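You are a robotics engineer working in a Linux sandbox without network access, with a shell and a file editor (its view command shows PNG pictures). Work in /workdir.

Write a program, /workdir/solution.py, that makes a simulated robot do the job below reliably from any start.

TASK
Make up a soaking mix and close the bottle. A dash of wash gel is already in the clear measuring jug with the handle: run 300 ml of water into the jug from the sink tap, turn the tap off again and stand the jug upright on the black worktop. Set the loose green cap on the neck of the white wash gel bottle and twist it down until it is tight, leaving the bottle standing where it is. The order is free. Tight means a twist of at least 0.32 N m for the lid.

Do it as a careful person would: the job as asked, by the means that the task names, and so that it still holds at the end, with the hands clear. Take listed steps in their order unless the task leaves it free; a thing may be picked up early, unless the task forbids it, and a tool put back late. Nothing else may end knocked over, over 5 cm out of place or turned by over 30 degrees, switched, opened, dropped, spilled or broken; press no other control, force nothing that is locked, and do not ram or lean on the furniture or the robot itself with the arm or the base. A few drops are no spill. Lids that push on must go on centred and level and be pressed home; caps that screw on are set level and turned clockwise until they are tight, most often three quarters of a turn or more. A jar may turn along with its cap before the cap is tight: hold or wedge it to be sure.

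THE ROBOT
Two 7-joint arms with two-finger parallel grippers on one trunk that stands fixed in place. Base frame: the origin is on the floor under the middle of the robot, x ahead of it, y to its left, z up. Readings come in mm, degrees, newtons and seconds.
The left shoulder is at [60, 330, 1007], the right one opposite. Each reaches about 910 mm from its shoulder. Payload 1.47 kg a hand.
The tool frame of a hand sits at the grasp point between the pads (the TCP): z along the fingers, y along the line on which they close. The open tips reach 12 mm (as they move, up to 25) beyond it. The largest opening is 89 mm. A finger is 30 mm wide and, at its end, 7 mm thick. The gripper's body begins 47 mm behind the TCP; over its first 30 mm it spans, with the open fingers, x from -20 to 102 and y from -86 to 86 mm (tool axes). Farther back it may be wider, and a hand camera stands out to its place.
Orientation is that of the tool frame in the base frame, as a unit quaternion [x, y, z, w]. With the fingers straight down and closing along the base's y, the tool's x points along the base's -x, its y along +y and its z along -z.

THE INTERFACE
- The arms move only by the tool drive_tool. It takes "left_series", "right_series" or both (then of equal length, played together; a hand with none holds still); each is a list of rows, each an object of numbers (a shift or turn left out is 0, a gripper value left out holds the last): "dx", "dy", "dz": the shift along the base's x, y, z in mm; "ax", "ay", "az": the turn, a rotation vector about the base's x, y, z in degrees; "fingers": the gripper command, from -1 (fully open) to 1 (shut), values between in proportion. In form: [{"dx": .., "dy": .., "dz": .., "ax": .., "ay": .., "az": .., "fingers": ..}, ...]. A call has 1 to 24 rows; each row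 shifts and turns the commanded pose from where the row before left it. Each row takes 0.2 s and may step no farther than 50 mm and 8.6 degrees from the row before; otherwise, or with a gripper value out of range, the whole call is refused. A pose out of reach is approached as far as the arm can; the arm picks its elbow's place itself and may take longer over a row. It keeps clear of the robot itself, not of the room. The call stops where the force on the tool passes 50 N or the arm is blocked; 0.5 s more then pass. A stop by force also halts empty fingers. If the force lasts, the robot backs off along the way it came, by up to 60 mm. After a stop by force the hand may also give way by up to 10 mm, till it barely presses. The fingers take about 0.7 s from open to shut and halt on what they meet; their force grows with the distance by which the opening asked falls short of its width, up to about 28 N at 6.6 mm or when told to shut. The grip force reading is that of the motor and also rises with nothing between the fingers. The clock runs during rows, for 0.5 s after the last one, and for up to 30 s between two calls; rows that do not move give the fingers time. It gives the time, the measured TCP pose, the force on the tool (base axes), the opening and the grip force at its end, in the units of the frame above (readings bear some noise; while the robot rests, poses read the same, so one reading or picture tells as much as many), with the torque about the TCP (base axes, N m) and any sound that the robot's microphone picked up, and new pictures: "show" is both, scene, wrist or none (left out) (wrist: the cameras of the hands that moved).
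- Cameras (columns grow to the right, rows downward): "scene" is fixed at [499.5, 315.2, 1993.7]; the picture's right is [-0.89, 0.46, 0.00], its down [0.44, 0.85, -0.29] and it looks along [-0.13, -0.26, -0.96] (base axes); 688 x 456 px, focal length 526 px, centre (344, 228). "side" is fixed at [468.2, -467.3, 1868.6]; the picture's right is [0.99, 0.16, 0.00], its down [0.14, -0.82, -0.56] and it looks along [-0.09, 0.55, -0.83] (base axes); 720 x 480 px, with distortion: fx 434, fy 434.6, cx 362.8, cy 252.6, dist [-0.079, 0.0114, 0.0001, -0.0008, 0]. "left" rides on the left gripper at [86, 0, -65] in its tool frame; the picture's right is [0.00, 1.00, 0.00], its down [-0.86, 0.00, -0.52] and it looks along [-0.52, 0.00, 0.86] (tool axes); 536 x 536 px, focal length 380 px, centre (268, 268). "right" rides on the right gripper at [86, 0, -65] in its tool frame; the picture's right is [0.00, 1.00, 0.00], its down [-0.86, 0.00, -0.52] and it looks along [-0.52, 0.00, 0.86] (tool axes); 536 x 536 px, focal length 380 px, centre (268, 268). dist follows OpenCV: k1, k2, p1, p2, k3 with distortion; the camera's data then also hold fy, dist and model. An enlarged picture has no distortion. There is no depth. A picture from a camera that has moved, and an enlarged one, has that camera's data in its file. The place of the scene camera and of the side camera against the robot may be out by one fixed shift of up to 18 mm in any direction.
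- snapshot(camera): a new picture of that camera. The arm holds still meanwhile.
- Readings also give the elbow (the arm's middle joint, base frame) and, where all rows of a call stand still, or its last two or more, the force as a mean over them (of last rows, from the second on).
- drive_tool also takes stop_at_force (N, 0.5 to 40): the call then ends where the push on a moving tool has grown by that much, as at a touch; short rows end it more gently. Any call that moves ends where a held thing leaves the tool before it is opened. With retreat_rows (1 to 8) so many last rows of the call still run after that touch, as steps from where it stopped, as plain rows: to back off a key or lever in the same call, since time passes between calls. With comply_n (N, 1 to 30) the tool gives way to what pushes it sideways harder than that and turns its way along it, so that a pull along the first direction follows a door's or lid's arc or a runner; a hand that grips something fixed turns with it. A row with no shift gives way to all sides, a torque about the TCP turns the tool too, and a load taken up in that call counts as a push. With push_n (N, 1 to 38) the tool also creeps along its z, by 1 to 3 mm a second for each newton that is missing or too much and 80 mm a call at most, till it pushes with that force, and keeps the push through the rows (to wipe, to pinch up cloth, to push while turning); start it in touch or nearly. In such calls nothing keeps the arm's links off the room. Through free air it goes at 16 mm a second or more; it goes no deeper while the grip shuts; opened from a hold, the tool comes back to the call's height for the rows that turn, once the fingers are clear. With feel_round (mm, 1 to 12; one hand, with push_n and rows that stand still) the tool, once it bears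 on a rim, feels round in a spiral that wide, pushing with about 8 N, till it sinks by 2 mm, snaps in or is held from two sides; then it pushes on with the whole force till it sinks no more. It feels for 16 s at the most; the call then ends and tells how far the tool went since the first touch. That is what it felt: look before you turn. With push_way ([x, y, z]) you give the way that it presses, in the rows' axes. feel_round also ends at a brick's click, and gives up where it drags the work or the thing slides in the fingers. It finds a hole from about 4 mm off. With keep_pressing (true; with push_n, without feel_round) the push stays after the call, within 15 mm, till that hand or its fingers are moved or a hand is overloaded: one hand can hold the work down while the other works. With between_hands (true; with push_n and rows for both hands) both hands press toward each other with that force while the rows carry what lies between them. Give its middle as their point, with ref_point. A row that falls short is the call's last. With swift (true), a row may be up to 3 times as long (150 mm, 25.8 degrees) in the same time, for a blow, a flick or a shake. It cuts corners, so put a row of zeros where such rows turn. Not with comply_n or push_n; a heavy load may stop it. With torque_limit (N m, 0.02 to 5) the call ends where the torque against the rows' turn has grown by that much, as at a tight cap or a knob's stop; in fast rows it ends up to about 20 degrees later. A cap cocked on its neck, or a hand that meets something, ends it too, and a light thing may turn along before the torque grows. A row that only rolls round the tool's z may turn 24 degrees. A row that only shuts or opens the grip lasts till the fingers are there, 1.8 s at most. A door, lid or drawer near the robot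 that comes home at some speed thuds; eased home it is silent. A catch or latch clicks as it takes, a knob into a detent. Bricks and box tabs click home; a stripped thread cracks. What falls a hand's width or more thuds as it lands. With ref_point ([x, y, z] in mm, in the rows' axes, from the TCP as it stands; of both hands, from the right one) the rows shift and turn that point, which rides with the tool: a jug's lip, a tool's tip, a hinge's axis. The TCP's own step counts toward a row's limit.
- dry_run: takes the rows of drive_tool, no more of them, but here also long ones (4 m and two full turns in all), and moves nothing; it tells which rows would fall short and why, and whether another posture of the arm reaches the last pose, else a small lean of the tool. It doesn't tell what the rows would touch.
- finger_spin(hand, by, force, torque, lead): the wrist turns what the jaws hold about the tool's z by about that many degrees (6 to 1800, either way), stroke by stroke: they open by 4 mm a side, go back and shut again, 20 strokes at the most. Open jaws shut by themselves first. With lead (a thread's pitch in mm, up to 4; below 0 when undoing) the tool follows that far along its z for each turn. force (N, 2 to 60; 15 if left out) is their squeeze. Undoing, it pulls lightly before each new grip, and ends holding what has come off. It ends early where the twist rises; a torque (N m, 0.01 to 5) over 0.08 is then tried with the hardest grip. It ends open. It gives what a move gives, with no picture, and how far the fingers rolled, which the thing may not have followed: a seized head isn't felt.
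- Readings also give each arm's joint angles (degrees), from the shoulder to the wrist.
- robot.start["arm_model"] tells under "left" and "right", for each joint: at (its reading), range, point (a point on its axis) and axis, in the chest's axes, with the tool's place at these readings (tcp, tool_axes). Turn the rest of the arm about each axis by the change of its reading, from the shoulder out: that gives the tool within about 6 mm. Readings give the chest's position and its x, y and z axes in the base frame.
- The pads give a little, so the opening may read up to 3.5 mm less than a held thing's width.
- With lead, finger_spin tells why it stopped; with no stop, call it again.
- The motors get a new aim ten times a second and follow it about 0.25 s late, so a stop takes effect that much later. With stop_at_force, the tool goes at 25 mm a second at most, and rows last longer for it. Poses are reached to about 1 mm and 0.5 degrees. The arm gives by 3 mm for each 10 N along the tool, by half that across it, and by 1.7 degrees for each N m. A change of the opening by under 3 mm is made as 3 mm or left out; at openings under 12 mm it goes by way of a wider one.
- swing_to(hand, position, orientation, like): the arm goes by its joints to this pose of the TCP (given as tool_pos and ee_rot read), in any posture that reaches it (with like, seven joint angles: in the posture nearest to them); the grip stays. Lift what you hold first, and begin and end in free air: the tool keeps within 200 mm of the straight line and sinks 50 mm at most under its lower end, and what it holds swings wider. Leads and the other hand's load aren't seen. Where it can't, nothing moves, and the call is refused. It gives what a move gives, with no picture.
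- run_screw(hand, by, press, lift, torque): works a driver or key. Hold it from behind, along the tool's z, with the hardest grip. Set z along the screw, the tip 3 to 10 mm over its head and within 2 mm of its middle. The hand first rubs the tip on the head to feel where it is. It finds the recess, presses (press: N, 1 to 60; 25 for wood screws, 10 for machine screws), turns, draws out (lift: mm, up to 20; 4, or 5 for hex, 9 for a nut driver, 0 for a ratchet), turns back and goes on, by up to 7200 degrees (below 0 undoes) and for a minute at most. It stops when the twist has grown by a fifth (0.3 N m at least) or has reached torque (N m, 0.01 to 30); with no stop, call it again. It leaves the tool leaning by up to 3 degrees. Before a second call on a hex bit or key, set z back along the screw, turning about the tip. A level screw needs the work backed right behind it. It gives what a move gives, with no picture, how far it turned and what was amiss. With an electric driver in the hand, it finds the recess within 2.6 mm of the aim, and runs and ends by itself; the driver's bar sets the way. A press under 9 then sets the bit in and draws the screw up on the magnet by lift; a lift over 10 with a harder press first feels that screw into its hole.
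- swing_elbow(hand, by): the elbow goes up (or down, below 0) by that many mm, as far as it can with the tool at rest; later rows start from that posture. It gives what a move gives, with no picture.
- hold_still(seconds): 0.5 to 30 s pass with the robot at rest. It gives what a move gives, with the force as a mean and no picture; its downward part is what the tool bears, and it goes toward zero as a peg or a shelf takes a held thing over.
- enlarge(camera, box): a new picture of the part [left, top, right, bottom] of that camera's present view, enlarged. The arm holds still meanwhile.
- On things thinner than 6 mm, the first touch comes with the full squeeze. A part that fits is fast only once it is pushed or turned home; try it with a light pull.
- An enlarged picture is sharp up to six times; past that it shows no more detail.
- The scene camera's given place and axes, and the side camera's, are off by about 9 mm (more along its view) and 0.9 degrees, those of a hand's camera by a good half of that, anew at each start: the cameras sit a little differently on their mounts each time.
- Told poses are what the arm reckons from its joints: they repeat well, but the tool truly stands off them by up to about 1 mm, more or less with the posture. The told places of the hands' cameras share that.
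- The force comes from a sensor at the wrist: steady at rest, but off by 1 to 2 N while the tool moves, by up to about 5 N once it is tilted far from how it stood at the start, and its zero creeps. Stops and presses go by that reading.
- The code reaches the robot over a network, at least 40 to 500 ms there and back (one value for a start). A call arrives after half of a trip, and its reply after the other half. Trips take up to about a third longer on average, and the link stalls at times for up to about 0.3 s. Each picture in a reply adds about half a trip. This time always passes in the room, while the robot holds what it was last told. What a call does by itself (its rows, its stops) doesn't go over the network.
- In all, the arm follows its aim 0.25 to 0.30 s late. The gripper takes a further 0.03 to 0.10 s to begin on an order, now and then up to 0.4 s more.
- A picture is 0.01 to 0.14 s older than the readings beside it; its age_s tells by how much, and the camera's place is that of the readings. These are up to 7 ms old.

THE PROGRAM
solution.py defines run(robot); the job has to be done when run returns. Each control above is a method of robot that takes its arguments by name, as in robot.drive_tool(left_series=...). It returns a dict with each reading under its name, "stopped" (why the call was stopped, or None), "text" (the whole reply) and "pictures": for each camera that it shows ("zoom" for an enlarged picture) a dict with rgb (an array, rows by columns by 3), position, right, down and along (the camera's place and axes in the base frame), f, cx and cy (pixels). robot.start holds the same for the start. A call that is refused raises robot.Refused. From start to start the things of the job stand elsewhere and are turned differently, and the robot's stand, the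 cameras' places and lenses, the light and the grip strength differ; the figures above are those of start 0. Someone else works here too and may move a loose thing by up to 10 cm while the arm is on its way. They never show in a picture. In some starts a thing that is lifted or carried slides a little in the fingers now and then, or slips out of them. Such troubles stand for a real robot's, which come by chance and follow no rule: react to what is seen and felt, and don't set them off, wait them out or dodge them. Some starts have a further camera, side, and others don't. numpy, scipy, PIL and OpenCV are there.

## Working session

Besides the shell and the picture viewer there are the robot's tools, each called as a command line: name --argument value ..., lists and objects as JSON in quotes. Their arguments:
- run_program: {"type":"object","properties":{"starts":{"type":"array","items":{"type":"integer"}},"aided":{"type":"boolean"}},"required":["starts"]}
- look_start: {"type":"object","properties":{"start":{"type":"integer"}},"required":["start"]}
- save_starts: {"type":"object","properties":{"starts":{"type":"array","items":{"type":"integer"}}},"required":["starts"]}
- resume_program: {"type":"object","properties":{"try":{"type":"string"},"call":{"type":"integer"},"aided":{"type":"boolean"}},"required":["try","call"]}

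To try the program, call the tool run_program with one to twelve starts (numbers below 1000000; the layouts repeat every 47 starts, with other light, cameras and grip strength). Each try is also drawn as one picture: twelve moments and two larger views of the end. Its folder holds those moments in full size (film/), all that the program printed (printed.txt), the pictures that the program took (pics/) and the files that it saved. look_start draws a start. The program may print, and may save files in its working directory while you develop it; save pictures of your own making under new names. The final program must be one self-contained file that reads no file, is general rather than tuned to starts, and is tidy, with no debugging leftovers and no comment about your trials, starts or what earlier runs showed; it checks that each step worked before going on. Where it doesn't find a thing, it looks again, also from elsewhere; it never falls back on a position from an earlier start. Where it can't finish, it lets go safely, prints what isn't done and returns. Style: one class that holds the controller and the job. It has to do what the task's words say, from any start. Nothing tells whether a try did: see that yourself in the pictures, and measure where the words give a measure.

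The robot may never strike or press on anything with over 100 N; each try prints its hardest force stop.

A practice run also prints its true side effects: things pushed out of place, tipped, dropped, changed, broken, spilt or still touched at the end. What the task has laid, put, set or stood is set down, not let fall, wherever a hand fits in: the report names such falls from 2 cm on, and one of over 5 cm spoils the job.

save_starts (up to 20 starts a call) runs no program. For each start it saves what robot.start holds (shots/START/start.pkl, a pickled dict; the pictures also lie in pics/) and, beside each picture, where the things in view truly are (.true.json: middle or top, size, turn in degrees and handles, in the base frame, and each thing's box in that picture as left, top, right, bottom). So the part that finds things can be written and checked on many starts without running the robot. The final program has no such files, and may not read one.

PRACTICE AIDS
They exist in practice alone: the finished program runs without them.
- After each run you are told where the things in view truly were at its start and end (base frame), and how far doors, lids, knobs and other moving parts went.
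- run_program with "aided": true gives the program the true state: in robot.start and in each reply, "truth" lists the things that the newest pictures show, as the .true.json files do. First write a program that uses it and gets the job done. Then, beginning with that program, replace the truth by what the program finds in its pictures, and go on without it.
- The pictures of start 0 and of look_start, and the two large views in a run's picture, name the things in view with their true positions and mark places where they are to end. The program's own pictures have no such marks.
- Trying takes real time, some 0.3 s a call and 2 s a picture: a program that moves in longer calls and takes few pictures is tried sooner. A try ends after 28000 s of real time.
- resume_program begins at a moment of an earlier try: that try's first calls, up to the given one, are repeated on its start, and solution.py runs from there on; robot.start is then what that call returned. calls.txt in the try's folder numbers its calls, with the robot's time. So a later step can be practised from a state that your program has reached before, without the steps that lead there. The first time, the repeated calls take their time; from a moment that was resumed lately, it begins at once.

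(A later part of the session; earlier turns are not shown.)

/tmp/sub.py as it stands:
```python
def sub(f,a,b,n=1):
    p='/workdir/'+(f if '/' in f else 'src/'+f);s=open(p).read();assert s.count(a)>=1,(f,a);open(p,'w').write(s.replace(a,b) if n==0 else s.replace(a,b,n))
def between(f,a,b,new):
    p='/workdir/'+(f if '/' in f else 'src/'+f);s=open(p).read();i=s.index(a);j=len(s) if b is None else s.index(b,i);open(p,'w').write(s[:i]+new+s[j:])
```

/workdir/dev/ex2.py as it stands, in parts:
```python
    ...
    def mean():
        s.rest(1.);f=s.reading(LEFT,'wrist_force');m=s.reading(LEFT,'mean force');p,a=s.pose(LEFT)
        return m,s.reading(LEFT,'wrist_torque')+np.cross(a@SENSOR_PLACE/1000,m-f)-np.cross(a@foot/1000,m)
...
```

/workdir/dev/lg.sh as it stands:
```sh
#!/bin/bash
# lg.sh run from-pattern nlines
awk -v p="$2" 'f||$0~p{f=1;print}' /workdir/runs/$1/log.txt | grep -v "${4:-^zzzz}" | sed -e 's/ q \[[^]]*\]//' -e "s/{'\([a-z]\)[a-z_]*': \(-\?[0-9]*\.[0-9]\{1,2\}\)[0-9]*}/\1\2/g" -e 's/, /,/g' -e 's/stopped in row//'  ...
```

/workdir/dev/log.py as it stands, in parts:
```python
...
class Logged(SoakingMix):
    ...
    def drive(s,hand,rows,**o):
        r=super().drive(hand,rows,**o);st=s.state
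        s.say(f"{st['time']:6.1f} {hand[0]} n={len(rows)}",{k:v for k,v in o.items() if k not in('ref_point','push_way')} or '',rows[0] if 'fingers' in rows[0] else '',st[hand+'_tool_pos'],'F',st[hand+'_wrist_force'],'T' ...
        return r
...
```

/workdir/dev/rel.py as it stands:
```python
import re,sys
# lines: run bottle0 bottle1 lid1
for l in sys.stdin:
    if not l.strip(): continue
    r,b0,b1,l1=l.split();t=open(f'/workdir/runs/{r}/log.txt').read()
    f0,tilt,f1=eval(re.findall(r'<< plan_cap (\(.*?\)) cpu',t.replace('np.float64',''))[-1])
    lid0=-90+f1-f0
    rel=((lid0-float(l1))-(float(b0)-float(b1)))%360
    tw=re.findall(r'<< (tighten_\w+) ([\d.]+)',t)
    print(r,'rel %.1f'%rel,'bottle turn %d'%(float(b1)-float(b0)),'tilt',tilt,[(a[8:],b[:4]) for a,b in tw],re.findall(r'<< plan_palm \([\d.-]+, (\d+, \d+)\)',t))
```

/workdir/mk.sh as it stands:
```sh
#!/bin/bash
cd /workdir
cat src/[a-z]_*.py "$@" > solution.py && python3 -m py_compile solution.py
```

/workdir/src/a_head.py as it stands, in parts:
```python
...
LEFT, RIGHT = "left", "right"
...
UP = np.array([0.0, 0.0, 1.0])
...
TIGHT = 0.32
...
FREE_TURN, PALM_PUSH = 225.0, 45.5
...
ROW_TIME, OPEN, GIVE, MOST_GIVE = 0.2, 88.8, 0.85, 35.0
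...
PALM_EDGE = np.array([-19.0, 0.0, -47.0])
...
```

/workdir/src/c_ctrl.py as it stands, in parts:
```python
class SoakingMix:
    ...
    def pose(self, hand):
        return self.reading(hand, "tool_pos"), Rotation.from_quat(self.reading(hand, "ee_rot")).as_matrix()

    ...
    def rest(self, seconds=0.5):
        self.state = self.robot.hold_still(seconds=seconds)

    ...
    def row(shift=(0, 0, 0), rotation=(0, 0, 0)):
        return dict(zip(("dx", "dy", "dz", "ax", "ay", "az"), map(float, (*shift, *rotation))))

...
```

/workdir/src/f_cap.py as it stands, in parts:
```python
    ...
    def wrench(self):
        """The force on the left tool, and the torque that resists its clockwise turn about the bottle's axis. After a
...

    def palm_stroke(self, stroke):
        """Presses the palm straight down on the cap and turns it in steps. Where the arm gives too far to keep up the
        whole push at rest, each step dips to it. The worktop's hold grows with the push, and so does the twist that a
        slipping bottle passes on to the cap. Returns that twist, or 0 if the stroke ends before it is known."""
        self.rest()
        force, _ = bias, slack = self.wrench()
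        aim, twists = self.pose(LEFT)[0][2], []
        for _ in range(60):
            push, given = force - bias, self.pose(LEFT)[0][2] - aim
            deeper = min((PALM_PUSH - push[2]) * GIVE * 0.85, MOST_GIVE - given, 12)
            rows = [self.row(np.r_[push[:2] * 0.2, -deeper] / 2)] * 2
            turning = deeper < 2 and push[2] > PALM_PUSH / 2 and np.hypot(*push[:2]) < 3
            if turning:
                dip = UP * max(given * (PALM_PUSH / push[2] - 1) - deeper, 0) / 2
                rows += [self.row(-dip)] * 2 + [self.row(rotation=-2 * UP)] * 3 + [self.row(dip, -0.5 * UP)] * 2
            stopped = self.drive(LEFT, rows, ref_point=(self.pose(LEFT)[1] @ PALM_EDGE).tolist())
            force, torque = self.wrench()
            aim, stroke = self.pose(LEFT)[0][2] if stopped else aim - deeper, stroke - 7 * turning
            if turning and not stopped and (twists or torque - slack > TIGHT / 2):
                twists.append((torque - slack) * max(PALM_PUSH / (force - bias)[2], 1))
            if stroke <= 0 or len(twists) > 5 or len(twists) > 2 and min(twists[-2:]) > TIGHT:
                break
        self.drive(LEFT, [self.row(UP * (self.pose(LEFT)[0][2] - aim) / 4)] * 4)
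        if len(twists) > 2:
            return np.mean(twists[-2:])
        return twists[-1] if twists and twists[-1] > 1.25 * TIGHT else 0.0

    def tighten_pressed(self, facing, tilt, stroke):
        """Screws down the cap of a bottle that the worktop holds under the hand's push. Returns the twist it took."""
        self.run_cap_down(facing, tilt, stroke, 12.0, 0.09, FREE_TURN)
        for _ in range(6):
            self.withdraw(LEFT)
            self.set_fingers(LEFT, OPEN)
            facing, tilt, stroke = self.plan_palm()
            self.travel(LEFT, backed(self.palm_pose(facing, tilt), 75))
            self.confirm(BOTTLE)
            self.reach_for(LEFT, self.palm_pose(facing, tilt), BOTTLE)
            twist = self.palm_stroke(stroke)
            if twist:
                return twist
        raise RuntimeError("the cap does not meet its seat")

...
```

```bash
cd /workdir; dev/lg.sh 036_start22 '>> tighten_pressed' 220 'settled\|align\|locate\|PIC' | cut -c1-125
```

```text
>> tighten_pressed
>> run_cap_down
 194.2 l n=1 f-0.17 [741.5,356.4,1138.0] F [1.0,-0.9,-1.0] T [0.16,0.1,0.08] g 52.5 0.1 
 195.0 l n=1 [741.5,356.4,1137.9] F [0.9,-0.9,-1.1] T [0.17,0.08,0.08] g 52.5 0.0 
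 196.8 l n=1 f1.0 [741.3,356.6,1138.0] F [0.6,-0.7,-1.1] T [0.17,0.06,0.08] g 37.1 27.5 
 197.9 l n=2 [740.9,356.7,1137.9] F [1.5,-0.6,9.9] T [0.07,0.28,0.06] g 37.1 28.0 
 201.1 l n=11 t0.09 [740.0,357.5,1137.4] F [1.0,-1.6,9.0] T [-0.46,0.29,0.03] g 37.7 28.2 
 202.8 l n=1 [741.5,359.1,1137.6] F [0.9,-0.6,-1.9] T [0.04,0.13,0.01] g 37.7 27.5 
 204.6 l n=1 f-0.17 [740.6,359.2,1137.8] F [1.0,-0.3,-0.4] T [0.04,0.11,0.0] g 52.5 0.1 
 206.4 l n=6 [740.6,356.7,1138.9] F [1.4,-0.7,-0.8] T [0.12,0.14,0.08] g 52.5 0.0 
 207.7 l n=1 f1.0 [740.7,356.2,1137.8] F [0.5,-0.5,-0.7] T [0.14,0.08,0.06] g 36.8 27.1 
 208.7 l n=2 [740.0,356.9,1137.8] F [-1.1,0.3,9.0] T [0.12,0.26,0.06] g 37.1 27.5 
 212.0 l n=11 t0.09 [741.8,360.5,1137.3] F [1.1,1.3,7.9] T [0.19,0.09,0.05] g 37.1 27.7 
 213.6 l n=1 [741.4,360.0,1137.6] F [0.7,-0.5,-1.5] T [0.07,0.09,0.01] g 37.1 28.2 
 215.5 l n=1 f-0.17 [741.6,359.0,1138.6] F [1.3,-0.3,-0.5] T [0.04,0.15,-0.01] g 51.9 0.2 
 217.5 l n=6 [741.3,357.1,1138.4] F [1.4,-0.8,-0.7] T [0.14,0.15,0.08] g 51.9 0.1 
 218.7 l n=1 f1.0 [741.2,357.2,1138.4] F [1.4,-0.6,-0.4] T [0.13,0.18,0.09] g 37.1 27.6 
 219.8 l n=2 [740.0,357.5,1138.2] F [0.6,0.5,9.8] T [0.17,0.25,0.11] g 37.1 28.0 
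 222.6 l n=11 t0.09 [741.2,361.1,1137.8] F [1.0,1.1,9.5] T [0.05,0.18,0.02] g 37.1 28.0 
 223.6 l n=1 [741.7,359.4,1137.9] F [1.6,0.5,-0.2] T [0.06,-0.04,0.0] g 37.1 28.1 
 224.7 l n=1 f-0.17 [741.8,359.4,1137.8] F [1.2,-0.3,-0.3] T [0.04,0.16,-0.01] g 52.5 0.1 
 226.8 l n=6 [741.4,357.8,1138.7] F [1.3,-0.6,-1.4] T [0.13,0.1,0.06] g 52.5 0.1 
 227.6 l n=1 [741.3,357.9,1138.5] F [0.9,-0.7,-1.5] T [0.14,0.06,0.06] g 52.5 0.1 
 228.6 l n=1 [740.6,356.4,1138.0] F [0.5,-0.7,-0.9] T [0.11,0.01,0.06] g 52.5 0.1 
 229.6 l n=1 f1.0 [740.6,356.5,1137.9] F [0.4,-0.6,-0.9] T [0.12,0.02,0.06] g 37.7 27.4 
 230.7 l n=2 [740.3,356.5,1137.7] F [1.3,-0.6,9.2] T [0.23,0.09,0.06] g 37.7 27.8 
 233.9 l n=11 t0.09 [740.2,361.2,1137.6] F [1.8,1.9,8.1] T [0.09,-0.04,0.02] g 37.7 27.5 
 234.7 l n=1 [740.8,359.2,1137.6] F [1.5,1.2,-0.8] T [0.11,-0.08,0.0] g 37.7 28.1 
 236.0 l n=1 f-0.17 [740.7,359.2,1137.6] F [0.8,0.0,-0.8] T [-0.01,0.08,-0.02] g 52.5 0.1 
 237.8 l n=6 [740.6,357.2,1137.8] F [1.0,-0.6,-0.8] T [0.11,0.09,0.06] g 52.5 0.1 
 239.1 l n=1 f1.0 [740.5,356.5,1137.8] F [1.2,-0.8,-1.0] T [0.15,0.1,0.06] g 37.1 27.9 
 240.1 l n=2 [739.8,356.1,1137.7] F [1.3,-1.4,9.6] T [0.18,0.23,0.05] g 37.1 28.1 
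 243.8 l n=11 t0.09 [740.5,359.8,1137.0] F [0.6,-0.8,7.4] T [0.02,-0.03,0.03] g 37.1 27.5 
 245.4 l n=1 [740.5,359.8,1137.8] F [0.4,0.0,-2.0] T [0.0,0.04,0.0] g 37.1 27.8 
<< run_cap_down False cpu 0.2 water 296.9
 247.2 l n=1 f-0.18 [740.0,359.7,1138.1] F [0.5,-0.2,-0.5] T [0.03,0.04,0.01] g 52.5 0.1 
 248.7 l n=3 [739.5,361.2,1178.5] F [0.7,-0.1,-0.3] T [0.03,0.09,-0.01] g 52.5 0.1 
 249.9 l n=1 f-1.0 [739.4,361.4,1178.6] F [0.7,-0.1,-0.4] T [0.02,0.08,-0.01] g 88.7 0.0 
>> plan_palm
<< plan_palm (44.307510100538536,32,84) cpu 1.7 water 296.9
 254.3 l n=10 [744.4,358.2,1161.8] F [0.0,-0.3,-1.8] T [0.16,-0.08,0.02] g 88.7 0.1 
 259.4 l n=16 s6.0 [774.4,386.8,1097.5] F [0.5,-1.2,-1.3] T [0.23,-0.01,0.09] g 88.7 0.1 
>> palm_stroke
 wrench 0.042 [ 0.59 -1. -1.52]
 261.5 l n=2 [775.3,387.0,1092.0] F [2.2,-0.7,5.5] T [0.0,0.29,0.13] g 88.7 0.1 
 wrench 0.045 [ 2.2 -0.7 5.5]
 262.6 l n=2 [774.2,386.8,1091.8] F [3.5,-0.3,18.4] T [-0.33,0.73,0.16] g 88.7 0.0 
 wrench 0.050 [ 3.5 -0.3 18.4]
 263.6 l n=2 [774.5,386.6,1091.5] F [4.5,-0.2,29.7] T [-0.55,1.21,0.2] g 88.7 0.0 
 wrench 0.065 [ 4.5 -0.2 29.7]
 264.6 l n=2 [775.5,386.5,1091.1] F [3.8,-0.7,35.0] T [-0.58,1.4,0.19] g 88.7 0.1 
 wrench 0.061 [ 3.8 -0.7 35. ]
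 265.7 l n=2 [775.4,386.4,1091.0] F [4.9,-0.2,36.1] T [-0.65,1.48,0.17] g 88.7 0.0 
 wrench 0.025 [ 4.9 -0.2 36.1]
 266.7 l n=2 [775.6,386.4,1091.1] F [-0.9,-2.0,36.2] T [-0.54,1.33,0.13] g 88.7 0.1 
 wrench 0.096 [-0.9 -2. 36.2]
 269.2 l n=9 [778.7,382.5,1091.3] F [1.3,-1.1,35.3] T [-0.45,1.44,0.15] g 88.7 0.1 
 wrench 0.082 [ 1.3 -1.1 35.3]
 271.6 l n=9 [781.9,378.6,1091.4] F [-2.6,-1.6,35.1] T [-0.35,1.34,0.09] g 88.7 0.0 
 wrench 0.086 [-2.6 -1.6 35.1]
 272.6 l n=2 [781.9,378.6,1091.4] F [-0.8,-0.8,34.6] T [-0.36,1.38,0.08] g 88.7 0.1 
 wrench 0.068 [-0.8 -0.8 34.6]
 275.1 l n=9 [784.0,374.0,1091.5] F [1.0,-1.3,33.2] T [-0.21,1.36,0.14] g 88.7 0.1 
 wrench 0.074 [ 1. -1.3 33.2]
 277.6 l n=9 [785.9,369.0,1091.5] F [0.3,-1.3,32.6] T [-0.13,1.36,0.12] g 88.7 0.0 
 wrench 0.064 [ 0.3 -1.3 32.6]
 280.0 l n=9 [787.1,364.5,1091.1] F [2.8,-1.6,32.9] T [-0.13,1.45,0.15] g 88.7 0.0 
 wrench 0.065 [ 2.8 -1.6 32.9]
 282.4 l n=9 [787.4,359.3,1091.0] F [2.5,-2.0,33.0] T [0.07,1.42,0.14] g 88.7 0.1 
 wrench 0.053 [ 2.5 -2. 33. ]
 284.9 l n=9 [787.6,354.4,1091.0] F [0.8,-1.1,32.6] T [0.07,1.37,0.22] g 88.7 0.0 
 wrench 0.177 [ 0.8 -1.1 32.6]
 287.3 l n=9 [787.3,349.7,1091.1] F [0.1,-2.1,32.1] T [0.15,1.36,0.34] g 88.7 0.1 
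 wrench 0.253 [ 0.1 -2.1 32.1]
 289.8 l n=9 [786.0,344.9,1091.1] F [0.5,-1.1,33.1] T [0.19,1.45,0.32] g 88.7 0.1 
 wrench 0.282 [ 0.5 -1.1 33.1]
 292.3 l n=9 [784.1,340.2,1090.7] F [-0.2,-1.2,33.0] T [0.27,1.42,0.34] g 88.7 0.1 
 wrench 0.290 [-0.2 -1.2 33. ]
 294.9 l n=9 [781.4,334.6,1090.7] F [-0.1,-2.4,33.0] T [0.42,1.38,0.32] g 88.7 0.0 
 wrench 0.232 [-0.1 -2.4 33. ]
 297.3 l n=9 [778.1,329.8,1090.5] F [-0.1,-1.5,34.7] T [0.53,1.45,0.33] g 88.7 0.0 
 wrench 0.279 [-0.1 -1.5 34.7]
 298.9 l n=4 [779.2,330.5,1092.0] F [-0.2,-0.4,1.9] T [0.0,0.13,0.01] g 88.7 0.1 
<< palm_stroke 0.27324082690545726 cpu 0.1 water 296.9
<< tighten_pressed 0.27324082690545726 cpu 2.1 water 296.9
 299.7 l n=1 f-0.99 [779.5,330.9,1092.1] F [0.0,-0.6,2.1] T [0.02,0.14,0.01] g 88.7 0.1 
 301.6 l n=6 [748.2,358.0,1156.5] F [1.4,0.4,-0.5] T [-0.06,0.15,-0.1] g 88.7 0.0 
!! close_bottle RuntimeError('the cap took a twist of only 0.27 N m')
 303.6 r n=1 [544.0,-229.8,1322.4] F [0.5,0.4,0.2] T [0.02,0.08,-0.08] g 62.1 0.0 
>> close_bottle
>> survey
 307.5 l n=12 [387.2,381.8,1317.6] F [1.2,0.1,-1.3] T [-0.01,0.04,-0.01] g 88.7 0.0 
 311.2 l n=5 [549.2,392.1,1286.2] F [0.9,-0.8,-1.3] T [0.11,0.0,0.06] g 88.7 0.0 
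 315.4 l n=8 [554.9,136.9,1285.3] F [1.3,0.0,-0.9] T [-0.02,0.08,-0.04] g 88.7 0.1 
 318.5 l n=5 [387.6,117.2,1317.7] F [1.2,0.3,-0.6] T [-0.04,0.1,-0.07] g 88.7 0.1 
<< survey {'tap': [790.6,-275.7,0.1],'jug': [693.7,82.5,156.0],'bottle': [743.2,356.6,0.0],'cup': [867.9,150.7,0.0]} cpu 0.5 
>> set_down
<< set_down None cpu 0.0 water 296.9
 321.3 l n=1 f-0.17 [388.3,117.5,1317.3] F [1.1,0.2,-0.7] T [-0.02,0.08,-0.06] g 51.9 0.1 
>> plan_strokes
<< plan_strokes (24.713933232949046,25,45) cpu 3.4 water 296.9
 328.6 l n=12 [694.8,334.3,1180.9] F [0.7,-0.2,-1.0] T [0.07,0.06,0.03] g 51.9 0.1 
>> hold_bottle
<< hold_bottle False cpu 0.1 water 296.9
 331.5 l n=4 [741.5,355.0,1177.8] F [0.5,-0.8,-0.9] T [0.14,0.03,0.06] g 51.9 0.1 
 334.6 l n=8 s6.0 [741.5,355.3,1138.7] F [0.6,-0.4,-0.8] T [0.08,0.04,0.03] g 51.9 0.0 
>> tighten_pressed
>> run_cap_down
<< run_cap_down False cpu 0.0 water 296.9
 335.4 l n=1 f-0.16 [741.5,355.2,1138.6] F [0.6,-0.5,-0.8] T [0.09,0.05,0.04] g 51.9 0.1 
 336.6 l n=3 [741.6,355.2,1177.1] F [0.7,-0.7,-1.0] T [0.13,0.03,0.05] g 51.9 0.1 
 337.9 l n=1 f-1.0 [741.6,355.1,1177.2] F [0.4,-0.7,-1.0] T [0.13,0.0,0.05] g 88.7 0.0 
>> plan_palm
<< plan_palm (44.17731309950316,32,84) cpu 1.9 water 296.9
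 341.1 l n=3 [745.6,357.0,1161.7] F [1.1,-0.6,-1.7] T [0.17,0.06,0.1] g 88.7 0.1 
 346.2 l n=16 s6.0 [774.1,386.2,1097.6] F [0.7,-1.2,-1.3] T [0.23,0.03,0.1] g 88.7 0.1 
 347.0 l n=1 [774.2,385.0,1098.6] F [0.3,-0.7,-1.3] T [0.16,-0.03,0.05] g 88.7 0.1 
>> palm_stroke
 wrench 0.015 [ 0.27 -0.59 -1.25]
 349.2 l n=2 [774.0,384.9,1091.6] F [1.3,-0.7,4.4] T [0.01,0.17,0.08] g 88.7 0.0 
 wrench 0.023 [ 1.3 -0.7 4.4]
 350.2 l n=2 [774.2,384.7,1091.2] F [2.6,-1.1,15.6] T [-0.21,0.61,0.15] g 88.7 0.1 
 wrench 0.045 [ 2.6 -1.1 15.6]
 351.2 l n=2 [773.8,384.6,1091.1] F [3.5,-0.4,27.6] T [-0.46,1.08,0.14] g 88.7 0.1 
 wrench 0.031 [ 3.5 -0.4 27.6]
 352.3 l n=2 [773.9,384.4,1090.9] F [4.0,0.0,33.9] T [-0.6,1.36,0.14] g 88.7 0.1 
 wrench 0.029 [ 4. 0. 33.9]
 353.3 l n=2 [774.8,384.1,1090.7] F [1.2,-0.6,33.9] T [-0.49,1.31,0.12] g 88.7 0.1 
 wrench 0.069 [ 1.2 -0.6 33.9]
 355.8 l n=9 [776.7,379.8,1090.7] F [-2.5,-1.1,33.5] T [-0.35,1.24,0.29] g 88.7 0.0 
 wrench 0.313 [-2.5 -1.1 33.5]
 358.2 l n=9 [779.3,376.0,1091.3] F [-3.1,-0.4,32.7] T [-0.2,1.23,0.28] g 88.7 0.0 
 wrench 0.326 [-3.1 -0.4 32.7]
 359.3 l n=2 [779.4,375.9,1091.3] F [-1.5,-1.2,31.8] T [-0.16,1.22,0.23] g 88.7 0.1 
 wrench 0.217 [-1.5 -1.2 31.8]
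 361.7 l n=9 [780.9,371.1,1090.8] F [-1.1,-0.5,32.3] T [-0.18,1.28,0.34] g 88.7 0.1 
 wrench 0.338 [-1.1 -0.5 32.3]
 363.1 l n=4 [782.5,372.4,1091.7] F [0.8,-1.1,1.3] T [0.12,0.16,0.12] g 88.7 0.1 
<< palm_stroke 0.42772805524927665 cpu 0.0 water 296.9
<< tighten_pressed 0.42772805524927665 cpu 2.0 water 296.9
 364.0 l n=1 f-0.99 [782.5,372.6,1091.8] F [0.6,-1.2,1.3] T [0.12,0.14,0.11] g 88.7 0.1 
 365.8 l n=6 [745.3,355.3,1155.0] F [0.6,-0.8,-1.3] T [0.16,-0.02,0.08] g 88.7 0.1 
<< close_bottle None cpu 6.1 water 296.9
>> clear_hands
>> set_down
<< set_down None cpu 0.0 water 296.9
 370.2 l n=12 [385.6,381.6,1318.3] F [0.6,-0.4,-1.0] T [0.07,0.01,0.03] g 88.7 0.0 
 371.1 r n=1 [543.5,-230.2,1322.4] F [0.0,0.4,0.1] T [0.01,0.03,-0.08] g 62.1 0.1 
<< clear_hands None cpu 0.0 water 296.9
```

View /workdir/runs/036_start22/film.png

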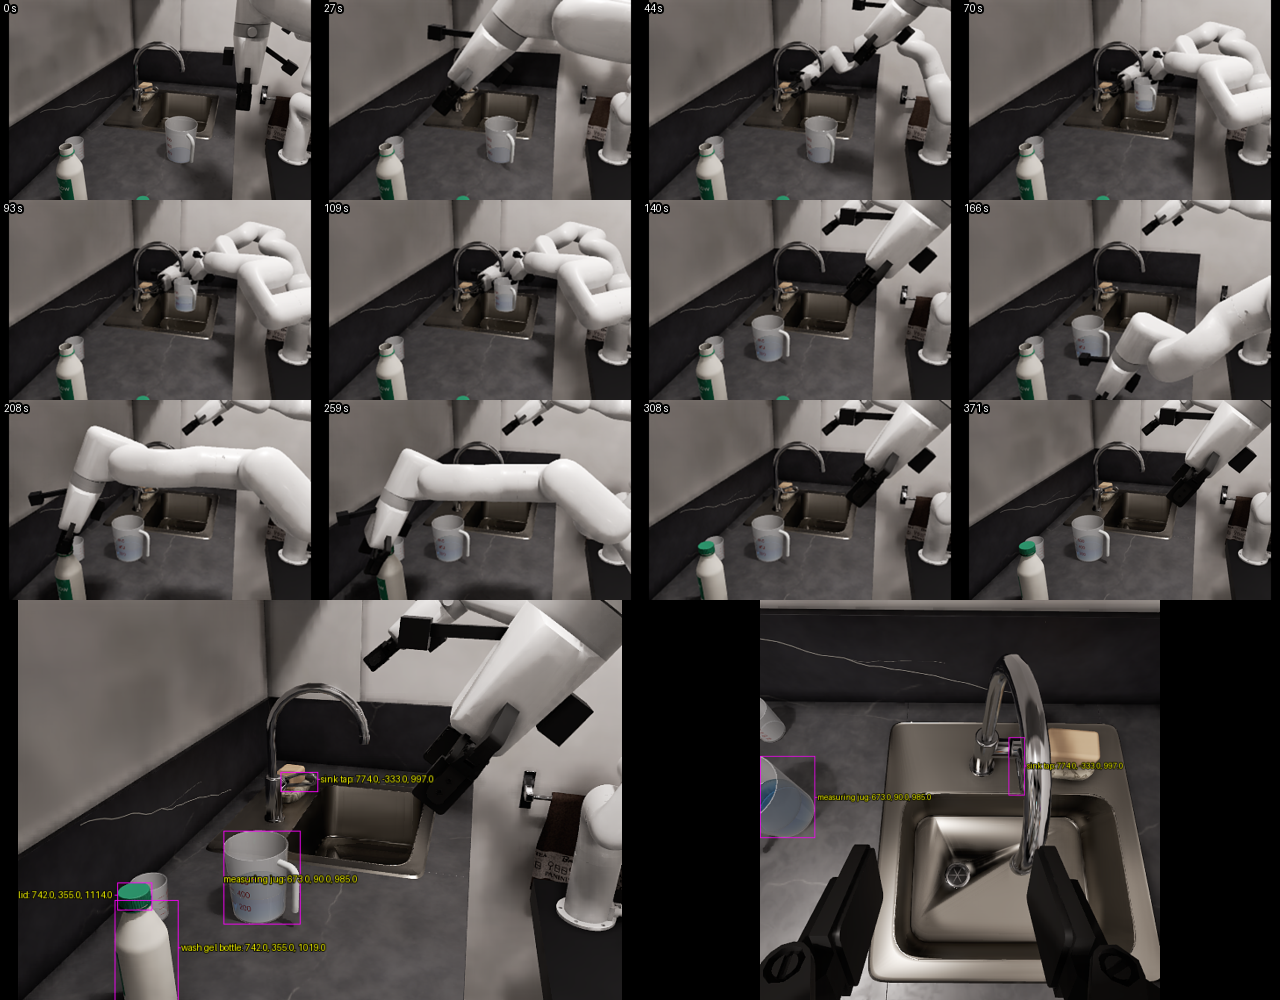

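```bash
cd /workdir && python3 - <<'E'
exec(open('/tmp/sub.py').read())
s=open('src/f_cap.py').read()
a=s.index('    def palm_stroke(self, stroke):');b=s.index('    def tighten_pressed(')
s=s[:a]+'''    def palm_stroke(self, stroke):
        """Presses the palm straight down on the cap and turns it in steps, three of them on its seat. Where the arm
        gives too far to keep up the whole push at rest, each step dips to it. The worktop's hold grows with the push,
        and so does the twist that a slipping bottle passes on to the cap. Returns that twist, or 0 if the stroke ends
        before it is known. The torque's zero changes as the hand turns, so it is read anew at the end."""
        self.rest()
        force, _ = bias, slack = self.wrench()
        aim, seated = self.pose(LEFT)[0][2], []
        for _ in range(60):
            push, given = force - bias, self.pose(LEFT)[0][2] - aim
            deeper = min((PALM_PUSH - push[2]) * GIVE * 0.85, MOST_GIVE - given, 12)
            rows = [self.row(np.r_[push[:2] * 0.2, -deeper] / 2)] * 2
            turning = deeper < 2 and push[2] > PALM_PUSH / 2 and np.hypot(*push[:2]) < 3
            if turning:
                dip = UP * max(given * (PALM_PUSH / push[2] - 1) - deeper, 0) / 2
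                rows += [self.row(-dip)] * 2 + [self.row(rotation=-2 * UP)] * 3 + [self.row(dip, -0.5 * UP)] * 2
            stopped = self.drive(LEFT, rows, ref_point=(self.pose(LEFT)[1] @ PALM_EDGE).tolist())
            force, torque = self.wrench()
            aim, stroke = self.pose(LEFT)[0][2] if stopped else aim - deeper, stroke - 7 * turning
            if turning and not stopped and (seated or torque - slack > TIGHT / 2):
                seated.append((torque, max(PALM_PUSH / (force - bias)[2], 1)))
            if stroke <= 0 or len(seated) == 3:
                break
        self.drive(LEFT, [self.row(UP * (self.pose(LEFT)[0][2] - aim + 8) / 4)] * 4)
        self.rest()
        slack = self.wrench()[1]
        twists = [(torque - slack) * scale for torque, scale in seated]
        if len(twists) == 3 and min(twists) > TIGHT / 2:
            return np.mean(twists[1:])
        return twists[-1] if twists and twists[-1] > 1.25 * TIGHT else 0.0

'''+s[b:]
open('src/f_cap.py','w').write(s)
E
awk 'length>120{print FILENAME": "FNR}' src/*.py; ./mk.sh dev/log.py
```

```text
(no output)
```

run_program --starts '[22,69,116,112,159,144,142,147,152,153,163,206]'

```text
start 22: the program ran to its end; ended at 360 s after 217 calls; force stops 0; side effects: none; picture: runs/037_start22/film.png
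truly, at the start (base frame, mm): measuring jug middle [504.0, 61.0, 985.0], turned 126.0 degrees; black worktop top [630.0, 600.0, 920.0], turned -90.0 degrees; wash gel bottle middle [744.0, 357.0, 1019.0], turned 138.0 degrees; lid middle [570.0, 300.0, 928.0], turned -90.0 degrees; tumble dryer power key middle [354.0, 123.0, 808.0], slid to -0.0 (shut 0.0, open 3.0)
truly, at the end (base frame, mm): measuring jug middle [672.0, 91.0, 985.0], turned 156.0 degrees; black worktop top [630.0, 600.0, 920.0], turned -90.0 degrees; wash gel bottle middle [745.0, 359.0, 1019.0], turned 107.0 degrees; sink tap middle [774.0, -333.0, 997.0], turned to -0.0 degrees (shut 0.0, open 50.0); lid middle [745.0, 359.0, 1114.0], turned -15.0 degrees; navy iron cord middle [779.0, 4.0, 1609.0]
truly, parts that move: tumble dryer power key slides from 0 (shut) to 3 (open) mm: -0 at the start, -0 to -0 on the way, -0 at the end; sink tap turns from 0 (shut) to 50 (open) degrees: -0 at the start, -0 to -0 on the way, -0 at the end
close_bottle: the cap took a twist of only 0.31 N m
Water in the jug: 300 ml. Twist on the cap: 0.36 N m.

start 69: the program ran to its end; ended at 326 s after 180 calls; force stops 0; side effects: none; picture: runs/037_start69/film.png
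truly, at the start (base frame, mm): measuring jug middle [504.0, 61.0, 985.0], turned 126.0 degrees; black worktop top [630.0, 600.0, 920.0], turned -90.0 degrees; wash gel bottle middle [744.0, 357.0, 1019.0], turned 138.0 degrees
truly, at the end (base frame, mm): measuring jug middle [676.0, 92.0, 985.0], turned 158.0 degrees; black worktop top [630.0, 600.0, 920.0], turned -90.0 degrees; wash gel bottle middle [747.0, 359.0, 1019.0], turned 119.0 degrees; sink tap middle [774.0, -333.0, 997.0], turned to 0.0 degrees (shut 0.0, open 50.0); lid middle [747.0, 359.0, 1114.0], turned -3.0 degrees; navy iron cord middle [779.0, 4.0, 1609.0]
truly, parts that move: sink tap turns from 0 (shut) to 50 (open) degrees: -0 at the start, -0 to 0.1 on the way, 0 at the end
Water in the jug: 298 ml. Twist on the cap: 0.45 N m.

start 116: the program ran to its end; ended at 302 s after 174 calls; force stops 0; side effects: none; picture: runs/037_start116/film.png
truly, at the start (base frame, mm): measuring jug middle [504.0, 61.0, 985.0], turned 126.0 degrees; wash gel bottle middle [744.0, 357.0, 1019.0], turned 138.0 degrees; lid middle [570.0, 300.0, 928.0], turned -90.0 degrees
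truly, at the end (base frame, mm): measuring jug middle [674.0, 91.0, 985.0], turned 156.0 degrees; wash gel bottle middle [744.0, 359.0, 1019.0], turned 116.0 degrees; lid middle [744.0, 359.0, 1114.0], turned -4.0 degrees; sink tap middle [774.0, -333.0, 997.0], turned to -0.0 degrees (shut 0.0, open 50.0); navy iron cord middle [779.0, 4.0, 1609.0]
truly, parts that move: sink tap turns from 0 (shut) to 50 (open) degrees: -0 at the start, -0 to 0.3 on the way, -0 at the end
Water in the jug: 297 ml. Twist on the cap: 0.47 N m.

start 112: the program ran to its end; ended at 298 s after 175 calls; force stops 0; side effects: none; picture: runs/037_start112/film.png
truly, at the start (base frame, mm): measuring jug middle [723.0, 50.0, 985.0], turned 37.0 degrees; wash gel bottle middle [717.0, 407.0, 1019.0], turned 159.0 degrees; lid middle [570.0, 350.0, 928.0], turned -90.0 degrees
truly, at the end (base frame, mm): measuring jug middle [703.0, 150.0, 985.0], turned 69.0 degrees; wash gel bottle middle [718.0, 408.0, 1019.0], turned 147.0 degrees; lid middle [718.0, 408.0, 1114.0], turned 3.0 degrees; sink tap middle [774.0, -283.0, 997.0], turned to 0.0 degrees (shut 0.0, open 50.0)
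truly, parts that move: sink tap turns from 0 (shut) to 50 (open) degrees: -0 at the start, -0 to -0 on the way, 0 at the end
Water in the jug: 300 ml. Twist on the cap: 0.47 N m.

start 159: the program ran to its end; ended at 281 s after 166 calls; force stops 0; side effects: none; picture: runs/037_start159/film.png
truly, at the start (base frame, mm): measuring jug middle [723.0, 50.0, 985.0], turned 37.0 degrees; wash gel bottle middle [717.0, 407.0, 1019.0], turned 159.0 degrees; lid middle [570.0, 350.0, 928.0], turned -90.0 degrees
truly, at the end (base frame, mm): measuring jug middle [705.0, 155.0, 985.0], turned 69.0 degrees; wash gel bottle middle [717.0, 408.0, 1019.0], turned 147.0 degrees; lid middle [717.0, 408.0, 1114.0], turned 4.0 degrees; sink tap middle [774.0, -283.0, 997.0], turned to -0.0 degrees (shut 0.0, open 50.0)
truly, parts that move: sink tap turns from 0 (shut) to 50 (open) degrees: -0 at the start, -0 to 0.8 on the way, -0 at the end
Water in the jug: 300 ml. Twist on the cap: 0.43 N m.

start 144: the program ran to its end; ended at 329 s after 164 calls; force stops 0; side effects: none; picture: runs/037_start144/film.png
truly, at the start (base frame, mm): measuring jug middle [508.0, 117.0, 985.0], turned 59.0 degrees; black worktop top [580.0, 700.0, 920.0], turned -90.0 degrees; wash gel bottle middle [625.0, 461.0, 1019.0], turned 72.0 degrees; sink tap middle [724.0, -233.0, 997.0], turned to -0.0 degrees (shut 0.0, open 50.0); lid middle [520.0, 400.0, 928.0], turned -90.0 degrees
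truly, at the end (base frame, mm): measuring jug middle [637.0, 200.0, 985.0], turned 95.0 degrees; black worktop top [580.0, 700.0, 920.0], turned -90.0 degrees; wash gel bottle middle [625.0, 463.0, 1019.0], turned 59.0 degrees; lid middle [625.0, 463.0, 1114.0], turned 18.0 degrees; sink tap middle [724.0, -233.0, 997.0], turned to -0.0 degrees (shut 0.0, open 50.0); laundry soap bar middle [755.0, -335.0, 969.0], turned -95.0 degrees; navy iron plug middle [700.0, 260.0, 1606.0], turned -20.0 degrees
truly, parts that move: sink tap turns from 0 (shut) to 50 (open) degrees: -0 at the start, -0 to 0.1 on the way, -0 at the end
Water in the jug: 300 ml. Twist on the cap: 0.42 N m.

start 142: the program ran to its end; ended at 296 s after 174 calls; force stops 0; side effects: none; picture: runs/037_start142/film.png
truly, at the start (base frame, mm): measuring jug middle [577.0, 69.0, 985.0], turned -10.0 degrees; black worktop top [630.0, 650.0, 920.0], turned -90.0 degrees; wash gel bottle middle [588.0, 476.0, 1019.0], turned 172.0 degrees
truly, at the end (base frame, mm): measuring jug middle [594.0, 142.0, 985.0], turned 18.0 degrees; black worktop top [630.0, 650.0, 920.0], turned -90.0 degrees; wash gel bottle middle [589.0, 480.0, 1019.0], turned 152.0 degrees; lid middle [589.0, 480.0, 1114.0], turned -11.0 degrees; sink tap middle [774.0, -283.0, 997.0], turned to -0.0 degrees (shut 0.0, open 50.0)
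truly, parts that move: sink tap turns from 0 (shut) to 50 (open) degrees: -0 at the start, -0 to 0.1 on the way, -0 at the end
Water in the jug: 300 ml. Twist on the cap: 0.36 N m.

start 147: the program ran to its end; ended at 297 s after 156 calls; force stops 0; side effects: none; picture: runs/037_start147/film.png
truly, at the start (base frame, mm): measuring jug middle [610.0, 103.0, 985.0], turned -96.0 degrees; black worktop top [630.0, 700.0, 920.0], turned -90.0 degrees; wash gel bottle middle [699.0, 413.0, 1019.0], turned 37.0 degrees; lid middle [570.0, 400.0, 928.0], turned -90.0 degrees; sink tap middle [774.0, -233.0, 997.0], turned to -0.0 degrees (shut 0.0, open 50.0)
truly, at the end (base frame, mm): measuring jug middle [476.0, 558.0, 985.0], turned 31.0 degrees; black worktop top [630.0, 700.0, 920.0], turned -90.0 degrees; wash gel bottle middle [702.0, 416.0, 1019.0], turned 24.0 degrees; lid middle [702.0, 416.0, 1114.0], turned -34.0 degrees; sink tap middle [774.0, -233.0, 997.0], turned to -0.0 degrees (shut 0.0, open 50.0)
truly, parts that move: sink tap turns from 0 (shut) to 50 (open) degrees: -0 at the start, -0 to 0.9 on the way, -0 at the end; tumble dryer buzzer key slides from 0 (shut) to 3 (open) mm: -0 at the start, -0 to -0 on the way, -0 at the end; tumble dryer time key slides from 0 (shut) to 3 (open) mm: -0 at the start, -0 to -0 on the way, -0 at the end; tumble dryer level key slides from 0 (shut) to 3 (open) mm: -0 at the start, -0 to -0 on the way, -0 at the end; tumble dryer programme dial turns from -144 (shut) to 144 (open) degrees: 0 at the start, 0 to 0 on the way, 0 at the end
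Water in the jug: 304 ml. Twist on the cap: 0.38 N m.

start 152: the program ran to its end; ended at 336 s after 194 calls; force stops 0; side effects: none; picture: runs/037_start152/film.png
truly, at the start (base frame, mm): measuring jug middle [636.0, 11.0, 985.0], turned 146.0 degrees; black worktop top [580.0, 600.0, 920.0], turned -90.0 degrees; wash gel bottle middle [333.0, 4.0, 1019.0], turned 65.0 degrees; dosing cup middle [614.0, 150.0, 955.0], turned -90.0 degrees; lid middle [520.0, 300.0, 928.0], turned -90.0 degrees
truly, at the end (base frame, mm): measuring jug middle [731.0, 287.0, 985.0], turned 153.0 degrees; black worktop top [580.0, 600.0, 920.0], turned -90.0 degrees; wash gel bottle middle [333.0, 8.0, 1019.0], turned 50.0 degrees; lid middle [333.0, 8.0, 1114.0], turned 87.0 degrees; sink tap middle [724.0, -333.0, 997.0], turned to -0.0 degrees (shut 0.0, open 50.0)
truly, parts that move: sink tap turns from 0 (shut) to 50 (open) degrees: -0 at the start, -0 to 0.1 on the way, -0 at the end
close_bottle: the cap has moved in the fingers
close_bottle: the cap has slipped from the fingers
Water in the jug: 304 ml. Twist on the cap: 0.39 N m.

start 153: the program ran to its end; ended at 319 s after 164 calls; force stops 0; side effects: none; picture: runs/037_start153/film.png
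truly, at the start (base frame, mm): measuring jug middle [639.0, 65.0, 985.0], turned -115.0 degrees; black worktop top [630.0, 650.0, 920.0], turned -90.0 degrees; wash gel bottle middle [671.0, 341.0, 1019.0], turned 64.0 degrees
truly, at the end (base frame, mm): measuring jug middle [469.0, 501.0, 985.0], turned 18.0 degrees; black worktop top [630.0, 650.0, 920.0], turned -90.0 degrees; wash gel bottle middle [673.0, 343.0, 1019.0], turned 46.0 degrees; lid middle [673.0, 343.0, 1114.0], turned -54.0 degrees; sink tap middle [774.0, -283.0, 997.0], turned to -0.0 degrees (shut 0.0, open 50.0)
truly, parts that move: sink tap turns from 0 (shut) to 50 (open) degrees: -0 at the start, -0 to 0.2 on the way, -0 at the end
Water in the jug: 301 ml. Twist on the cap: 0.39 N m.

start 163: the program ran to its end; ended at 308 s after 179 calls; force stops 0; side effects: none; picture: runs/037_start163/film.png
truly, at the start (base frame, mm): measuring jug middle [504.0, 61.0, 985.0], turned 126.0 degrees; black worktop top [630.0, 600.0, 920.0], turned -90.0 degrees; wash gel bottle middle [744.0, 357.0, 1019.0], turned 138.0 degrees
truly, at the end (base frame, mm): measuring jug middle [680.0, 89.0, 985.0], turned 158.0 degrees; wash gel bottle middle [746.0, 355.0, 1019.0], turned 111.0 degrees; sink tap middle [774.0, -333.0, 997.0], turned to -0.0 degrees (shut 0.0, open 50.0); lid middle [746.0, 355.0, 1114.0], turned -10.0 degrees
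truly, parts that move: sink tap turns from 0 (shut) to 50 (open) degrees: -0 at the start, -0 to -0 on the way, -0 at the end
Water in the jug: 300 ml. Twist on the cap: 0.38 N m.

start 206: the program ran to its end; ended at 327 s after 168 calls; force stops 0; side effects: none; picture: runs/037_start206/film.png
truly, at the start (base frame, mm): measuring jug middle [723.0, 50.0, 985.0], turned 37.0 degrees; black worktop top [630.0, 650.0, 920.0], turned -90.0 degrees; wash gel bottle middle [717.0, 407.0, 1019.0], turned 159.0 degrees; lid middle [570.0, 350.0, 928.0], turned -90.0 degrees
truly, at the end (base frame, mm): measuring jug middle [702.0, 156.0, 985.0], turned 69.0 degrees; black worktop top [630.0, 650.0, 920.0], turned -90.0 degrees; wash gel bottle middle [717.0, 406.0, 1019.0], turned 144.0 degrees; lid middle [717.0, 406.0, 1114.0], turned -1.0 degrees; sink tap middle [774.0, -283.0, 997.0], turned to -0.0 degrees (shut 0.0, open 50.0)
truly, parts that move: sink tap turns from 0 (shut) to 50 (open) degrees: -0 at the start, -0 to 0.3 on the way, -0 at the end
Water in the jug: 299 ml. Twist on the cap: 0.34 N m.
```

```bash
cd /workdir; dev/lg.sh 037_start152 '>> set_cap_on' 75 'settled' | cut -c1-190; cat runs/037_start152/printed.txt
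```

```text
>> set_cap_on
>> plan_cap
<< plan_cap (-4.107851172334819,0,-50.20804446896502) cpu 0.1 water 303.8
>> take_cap
 162.0 l n=1 f-0.30 [389.3,116.9,1316.6] F [-0.1,0.3,0.6] T [-0.01,0.03,-0.01] g 57.8 0.0 
 165.7 l n=11 [517.8,297.1,1006.5] F [-0.2,-0.1,0.2] T [0.02,-0.04,-0.01] g 57.8 0.1 
 PIC 22 []
 locate cap [519.8 299.6 0. ] 0.71
 170.2 l n=13 s6.0 [519.6,300.0,946.5] F [-0.2,0.0,0.3] T [-0.01,-0.03,0.0] g 57.8 0.1 
 171.4 l n=1 f1.0 [519.9,300.1,948.5] F [-0.4,0.4,2.7] T [-0.04,-0.07,-0.01] g 37.6 28.0 
 173.1 l n=5 [519.8,300.1,1007.1] F [-0.1,0.1,-0.2] T [-0.01,-0.03,0.0] g 37.6 28.0 
<< take_cap None cpu 0.1 water 303.8
 176.9 l n=16 [299.9,42.8,1175.9] F [0.3,0.0,0.2] T [0.01,0.01,-0.01] g 37.3 27.9 
 PIC 23 []
 locate bottle [332.7 4.7 0. ] 0.75
>> cap_in_hand
 align [ 4.1 -4.5 -0.1] 0.37
!! cap_in_hand RuntimeError('the cap has moved in the fingers')
!! set_cap_on RuntimeError('the cap has moved in the fingers')
!! close_bottle RuntimeError('the cap has moved in the fingers')
 179.1 r n=1 [544.1,-230.4,1321.9] F [0.6,-0.2,-0.6] T [0.02,-0.02,0.0] g 62.0 0.1 
>> close_bottle
>> survey
 182.9 l n=12 [385.5,381.2,1317.6] F [0.2,-0.1,0.8] T [0.0,0.09,0.01] g 37.3 27.9 
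 PIC 24 []
 186.7 l n=5 [550.5,392.8,1287.4] F [0.0,0.0,1.0] T [-0.01,0.09,0.01] g 37.3 28.3 
 PIC 25 []
 189.7 l n=8 [552.3,210.1,1285.9] F [-0.1,0.6,0.7] T [-0.04,0.05,-0.03] g 0.0 20.9 STOP 6 the held thing left the tool; the commanded pose is now the measured one
!! survey RuntimeError('the cap has slipped from the fingers')
!! close_bottle RuntimeError('the cap has slipped from the fingers')
 190.5 r n=1 [543.8,-230.0,1322.1] F [0.4,-0.1,-0.7] T [0.0,-0.06,-0.01] g 62.0 0.1 
>> close_bottle
>> survey
 193.5 l n=7 [387.6,381.0,1317.3] F [0.0,0.4,0.7] T [-0.05,0.05,-0.03] g 0.0 21.1 
 PIC 26 []
 197.3 l n=5 [550.0,393.0,1286.4] F [-0.1,0.4,0.9] T [-0.04,0.07,-0.03] g 0.0 21.0 
 PIC 27 []
 200.8 l n=8 [553.2,137.1,1286.2] F [0.2,0.4,1.1] T [0.01,0.1,-0.01] g 0.0 21.4 
 PIC 28 []
 204.6 l n=5 [389.5,117.4,1316.8] F [-0.2,0.2,0.7] T [0.0,0.04,-0.01] g 0.0 21.5 
 PIC 29 []
 locate cup [611.3 149.2 0. ] 0.83
 locate cap [430. 143.7 0. ] 0.72
 locate jug [746.8 277.5 0. ] 0.89
 locate cup [611.6 148.6 0. ] 0.78
 locate cap [429.6 144.5 0. ] 0.58
 locate bottle [476.7 369.8 0. ] 0.41
 locate jug [746.2 276.6 0. ] 0.65
 locate cup [611.1 149.5 0. ] 0.92
 locate bottle [500.1 195.8 0. ] 0.42
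 locate cup [609.5 149.3 0. ] 0.83
 locate cap [428.8 146.2 0. ] 0.86
 locate bottle [331.1 3.7 0. ] 0.91
 locate capped bottle [333.2 6.2 0. ] 0.38
<< survey {'tap': [745.3,-275.7,-0.1],'jug': [746.8,277.5,154.0],'bottle': [331.1,3.7,0.0],'cap': [428.8,146.2,0.0],'cup': [611.1,149.5,0.0]} cpu 0.5 water 303.8
>> set_down
<< set_down None cpu 0.0 water 303.8
>> set_cap_on
>> plan_cap
<< plan_cap (-26.499321256752147,0,-50.28236619218736) cpu 0.1 water 303.8
>> take_cap
 207.7 l n=1 f-0.30 [389.4,117.4,1317.0] F [-0.3,0.2,0.7] T [0.0,0.01,0.0] g 58.1 0.1 
 210.2 l n=9 [429.2,145.8,1006.7] F [-0.5,-0.1,-0.1] T [0.0,-0.08,0.0] g 58.1 0.1 
 PIC 30 []
 locate cap [432.2 146.9 0. ] 0.75
 214.7 l n=13 s6.0 [432.0,147.5,946.3] F [-0.3,0.1,0.6] T [-0.01,-0.05,0.01] g 58.1 0.1 
 216.5 l n=1 f1.0 [432.2,147.5,946.8] F [-0.4,-0.1,0.4] T [0.01,-0.06,0.01] g 37.3 27.9 
 217.9 l n=4 [431.6,147.5,1006.3] F [-0.1,-0.2,-0.1] T [0.05,-0.01,-0.01] g 37.3 28.0 
<< take_cap None cpu 0.1 water 303.8
 220.8 l n=11 [298.6,42.0,1176.0] F [0.2,0.1,0.3] T [0.0,0.02,0.0] g 37.3 27.7 
 PIC 31 []
 locate bottle [332.4 4.6 0. ] 0.74
>> cap_in_hand
 align [ 0.8 -0.3 -0.1] 0.78
<< cap_in_hand [9.24463608e-01 7.59589701e-03 2.68800425e+01] cpu 0.0 water 303.8
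close_bottle: the cap has moved in the fingers
close_bottle: the cap has slipped from the fingers
Water in the jug: 304 ml. Twist on the cap: 0.39 N m.
```

```bash
cd /workdir && for r in 22 163 206 142; do echo == $r; dev/lg.sh 037_start$r '>> palm_stroke' 200 | grep -E "wrench|<< palm|n=9|n=4 " | awk '/wrench/{printf "%s@%s ",$2,$NF} /n=9/{printf "T"} /n=4/{printf "UP "} /<< palm/{print "=> "$3}'; done
```

```text
== 22
0.020@-1.38] 0.044@4.9] 0.041@16.7] 0.055@] 0.028@35.5] 0.022@] 0.074@36.1] T0.080@35.2] T-0.067@33.4] T0.071@33.1] T0.080@33.3] T0.220@32.1] T0.174@] 0.139@31.8] T0.309@] UP 0.013@] => 0.3124509685240837
UP 0.010@-1.19] 0.037@4.9] 0.031@15.7] 0.042@27.8] 0.030@33.9] 0.058@34.2] T0.337@33.6] T0.381@33.1] T0.203@31.9] UP 0.020@-1.18] => 0.3647937210240399
== 163
0.015@] 0.036@6.1] 0.041@17.3] 0.086@28.9] 0.043@34.6] 0.027@34.8] T0.059@34.2] 0.026@33.9] T0.059@] T0.075@33.1] T0.051@32.5] T0.039@32.2] T0.154@31.4] 0.091@31.5] T0.293@] T0.302@32.8] T0.285@33.4] UP 0.015@-0.04] => 0.3844365407913667
== 206
0.005@0.11] 0.017@6.6] 0.006@19.5] 0.016@31.2] 0.013@36.7] T0.057@37.8] T0.051@37.1] T0.054@37.1] T0.073@36.8] T0.207@35.2] T0.197@35.7] T0.355@35.8] UP 0.011@0.24] => 0.33816211808684465
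== 142
-0.009@0.66] 0.020@9.1] 0.029@25.8] 0.014@42.2] -0.041@45.6] -0.046@46.5] T0.022@44.3] T0.026@46.4] T0.037@44.9] T0.037@46.7] T0.105@44.4] T0.234@46.6] T0.320@45.8] T0.388@] UP -0.002@0.07] => 0.3632823255806128
T
```

```bash
cd /workdir && python3 dev/rel.py <<'E'
037_start22 138 107 -15
037_start69 138 119 -3
037_start116 138 116 -4
037_start112 159 147 3
037_start159 159 147 4
037_start144 72 59 18
037_start142 172 152 -11
037_start147 37 24 -34
037_start153 64 46 -54
037_start163 138 111 -10
037_start206 159 144 -1
036_start22 138 73 -49
E
cd runs/037_start152; python3 - <<'E'
from PIL import Image
import glob
fs=sorted(f for f in glob.glob('pics/*.png') if not f.split('/')[1].startswith('000'))
ids=[22,23,24,25,30,31]
W=Image.new('RGB',(536*3,536*2))
for k,i in enumerate(ids):
    W.paste(Image.open(fs[i]),(536*(k%3),536*(k//3)));print(fs[i])
W.save('/tmp/a.png')
E
```

```text
037_start22 rel 259.7 bottle turn -31 tilt 25 [('pressed', '0.31'), ('pressed', '0.36')] ['32, 84', '32, 84']
037_start69 rel 259.7 bottle turn -19 tilt 25 [('pressed', '0.45')] ['32, 84']
037_start116 rel 257.6 bottle turn -22 tilt 25 [('pressed', '0.47')] ['32, 84']
037_start112 rel 259.4 bottle turn -12 tilt 25 [('pressed', '0.46')] ['22, 49']
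037_start159 rel 258.5 bottle turn -12 tilt 25 [('pressed', '0.43')] ['22, 49']
037_start144 rel 258.3 bottle turn -13 tilt 15 [('pressed', '0.41')] ['12, 84']
037_start142 rel 259.1 bottle turn -20 tilt 0 [('pressed', '0.36')] ['12, 84']
037_start147 rel 260.6 bottle turn -13 tilt 15 [('pressed', '0.37')] ['22, 84']
037_start153 rel 259.8 bottle turn -18 tilt 15 [('pressed', '0.38')] ['12, 84']
037_start163 rel 258.7 bottle turn -27 tilt 25 [('pressed', '0.38')] ['32, 84']
037_start206 rel 260.4 bottle turn -15 tilt 25 [('pressed', '0.33')] ['22, 49']
036_start22 rel 259.7 bottle turn -65 tilt 25 [('pressed', '0.27'), ('pressed', '0.42')] ['32, 84', '32, 84']
pics/118_left.png
pics/125_left.png
pics/129_left.png
pics/133_left.png
pics/153_left.png
pics/160_left.png
```

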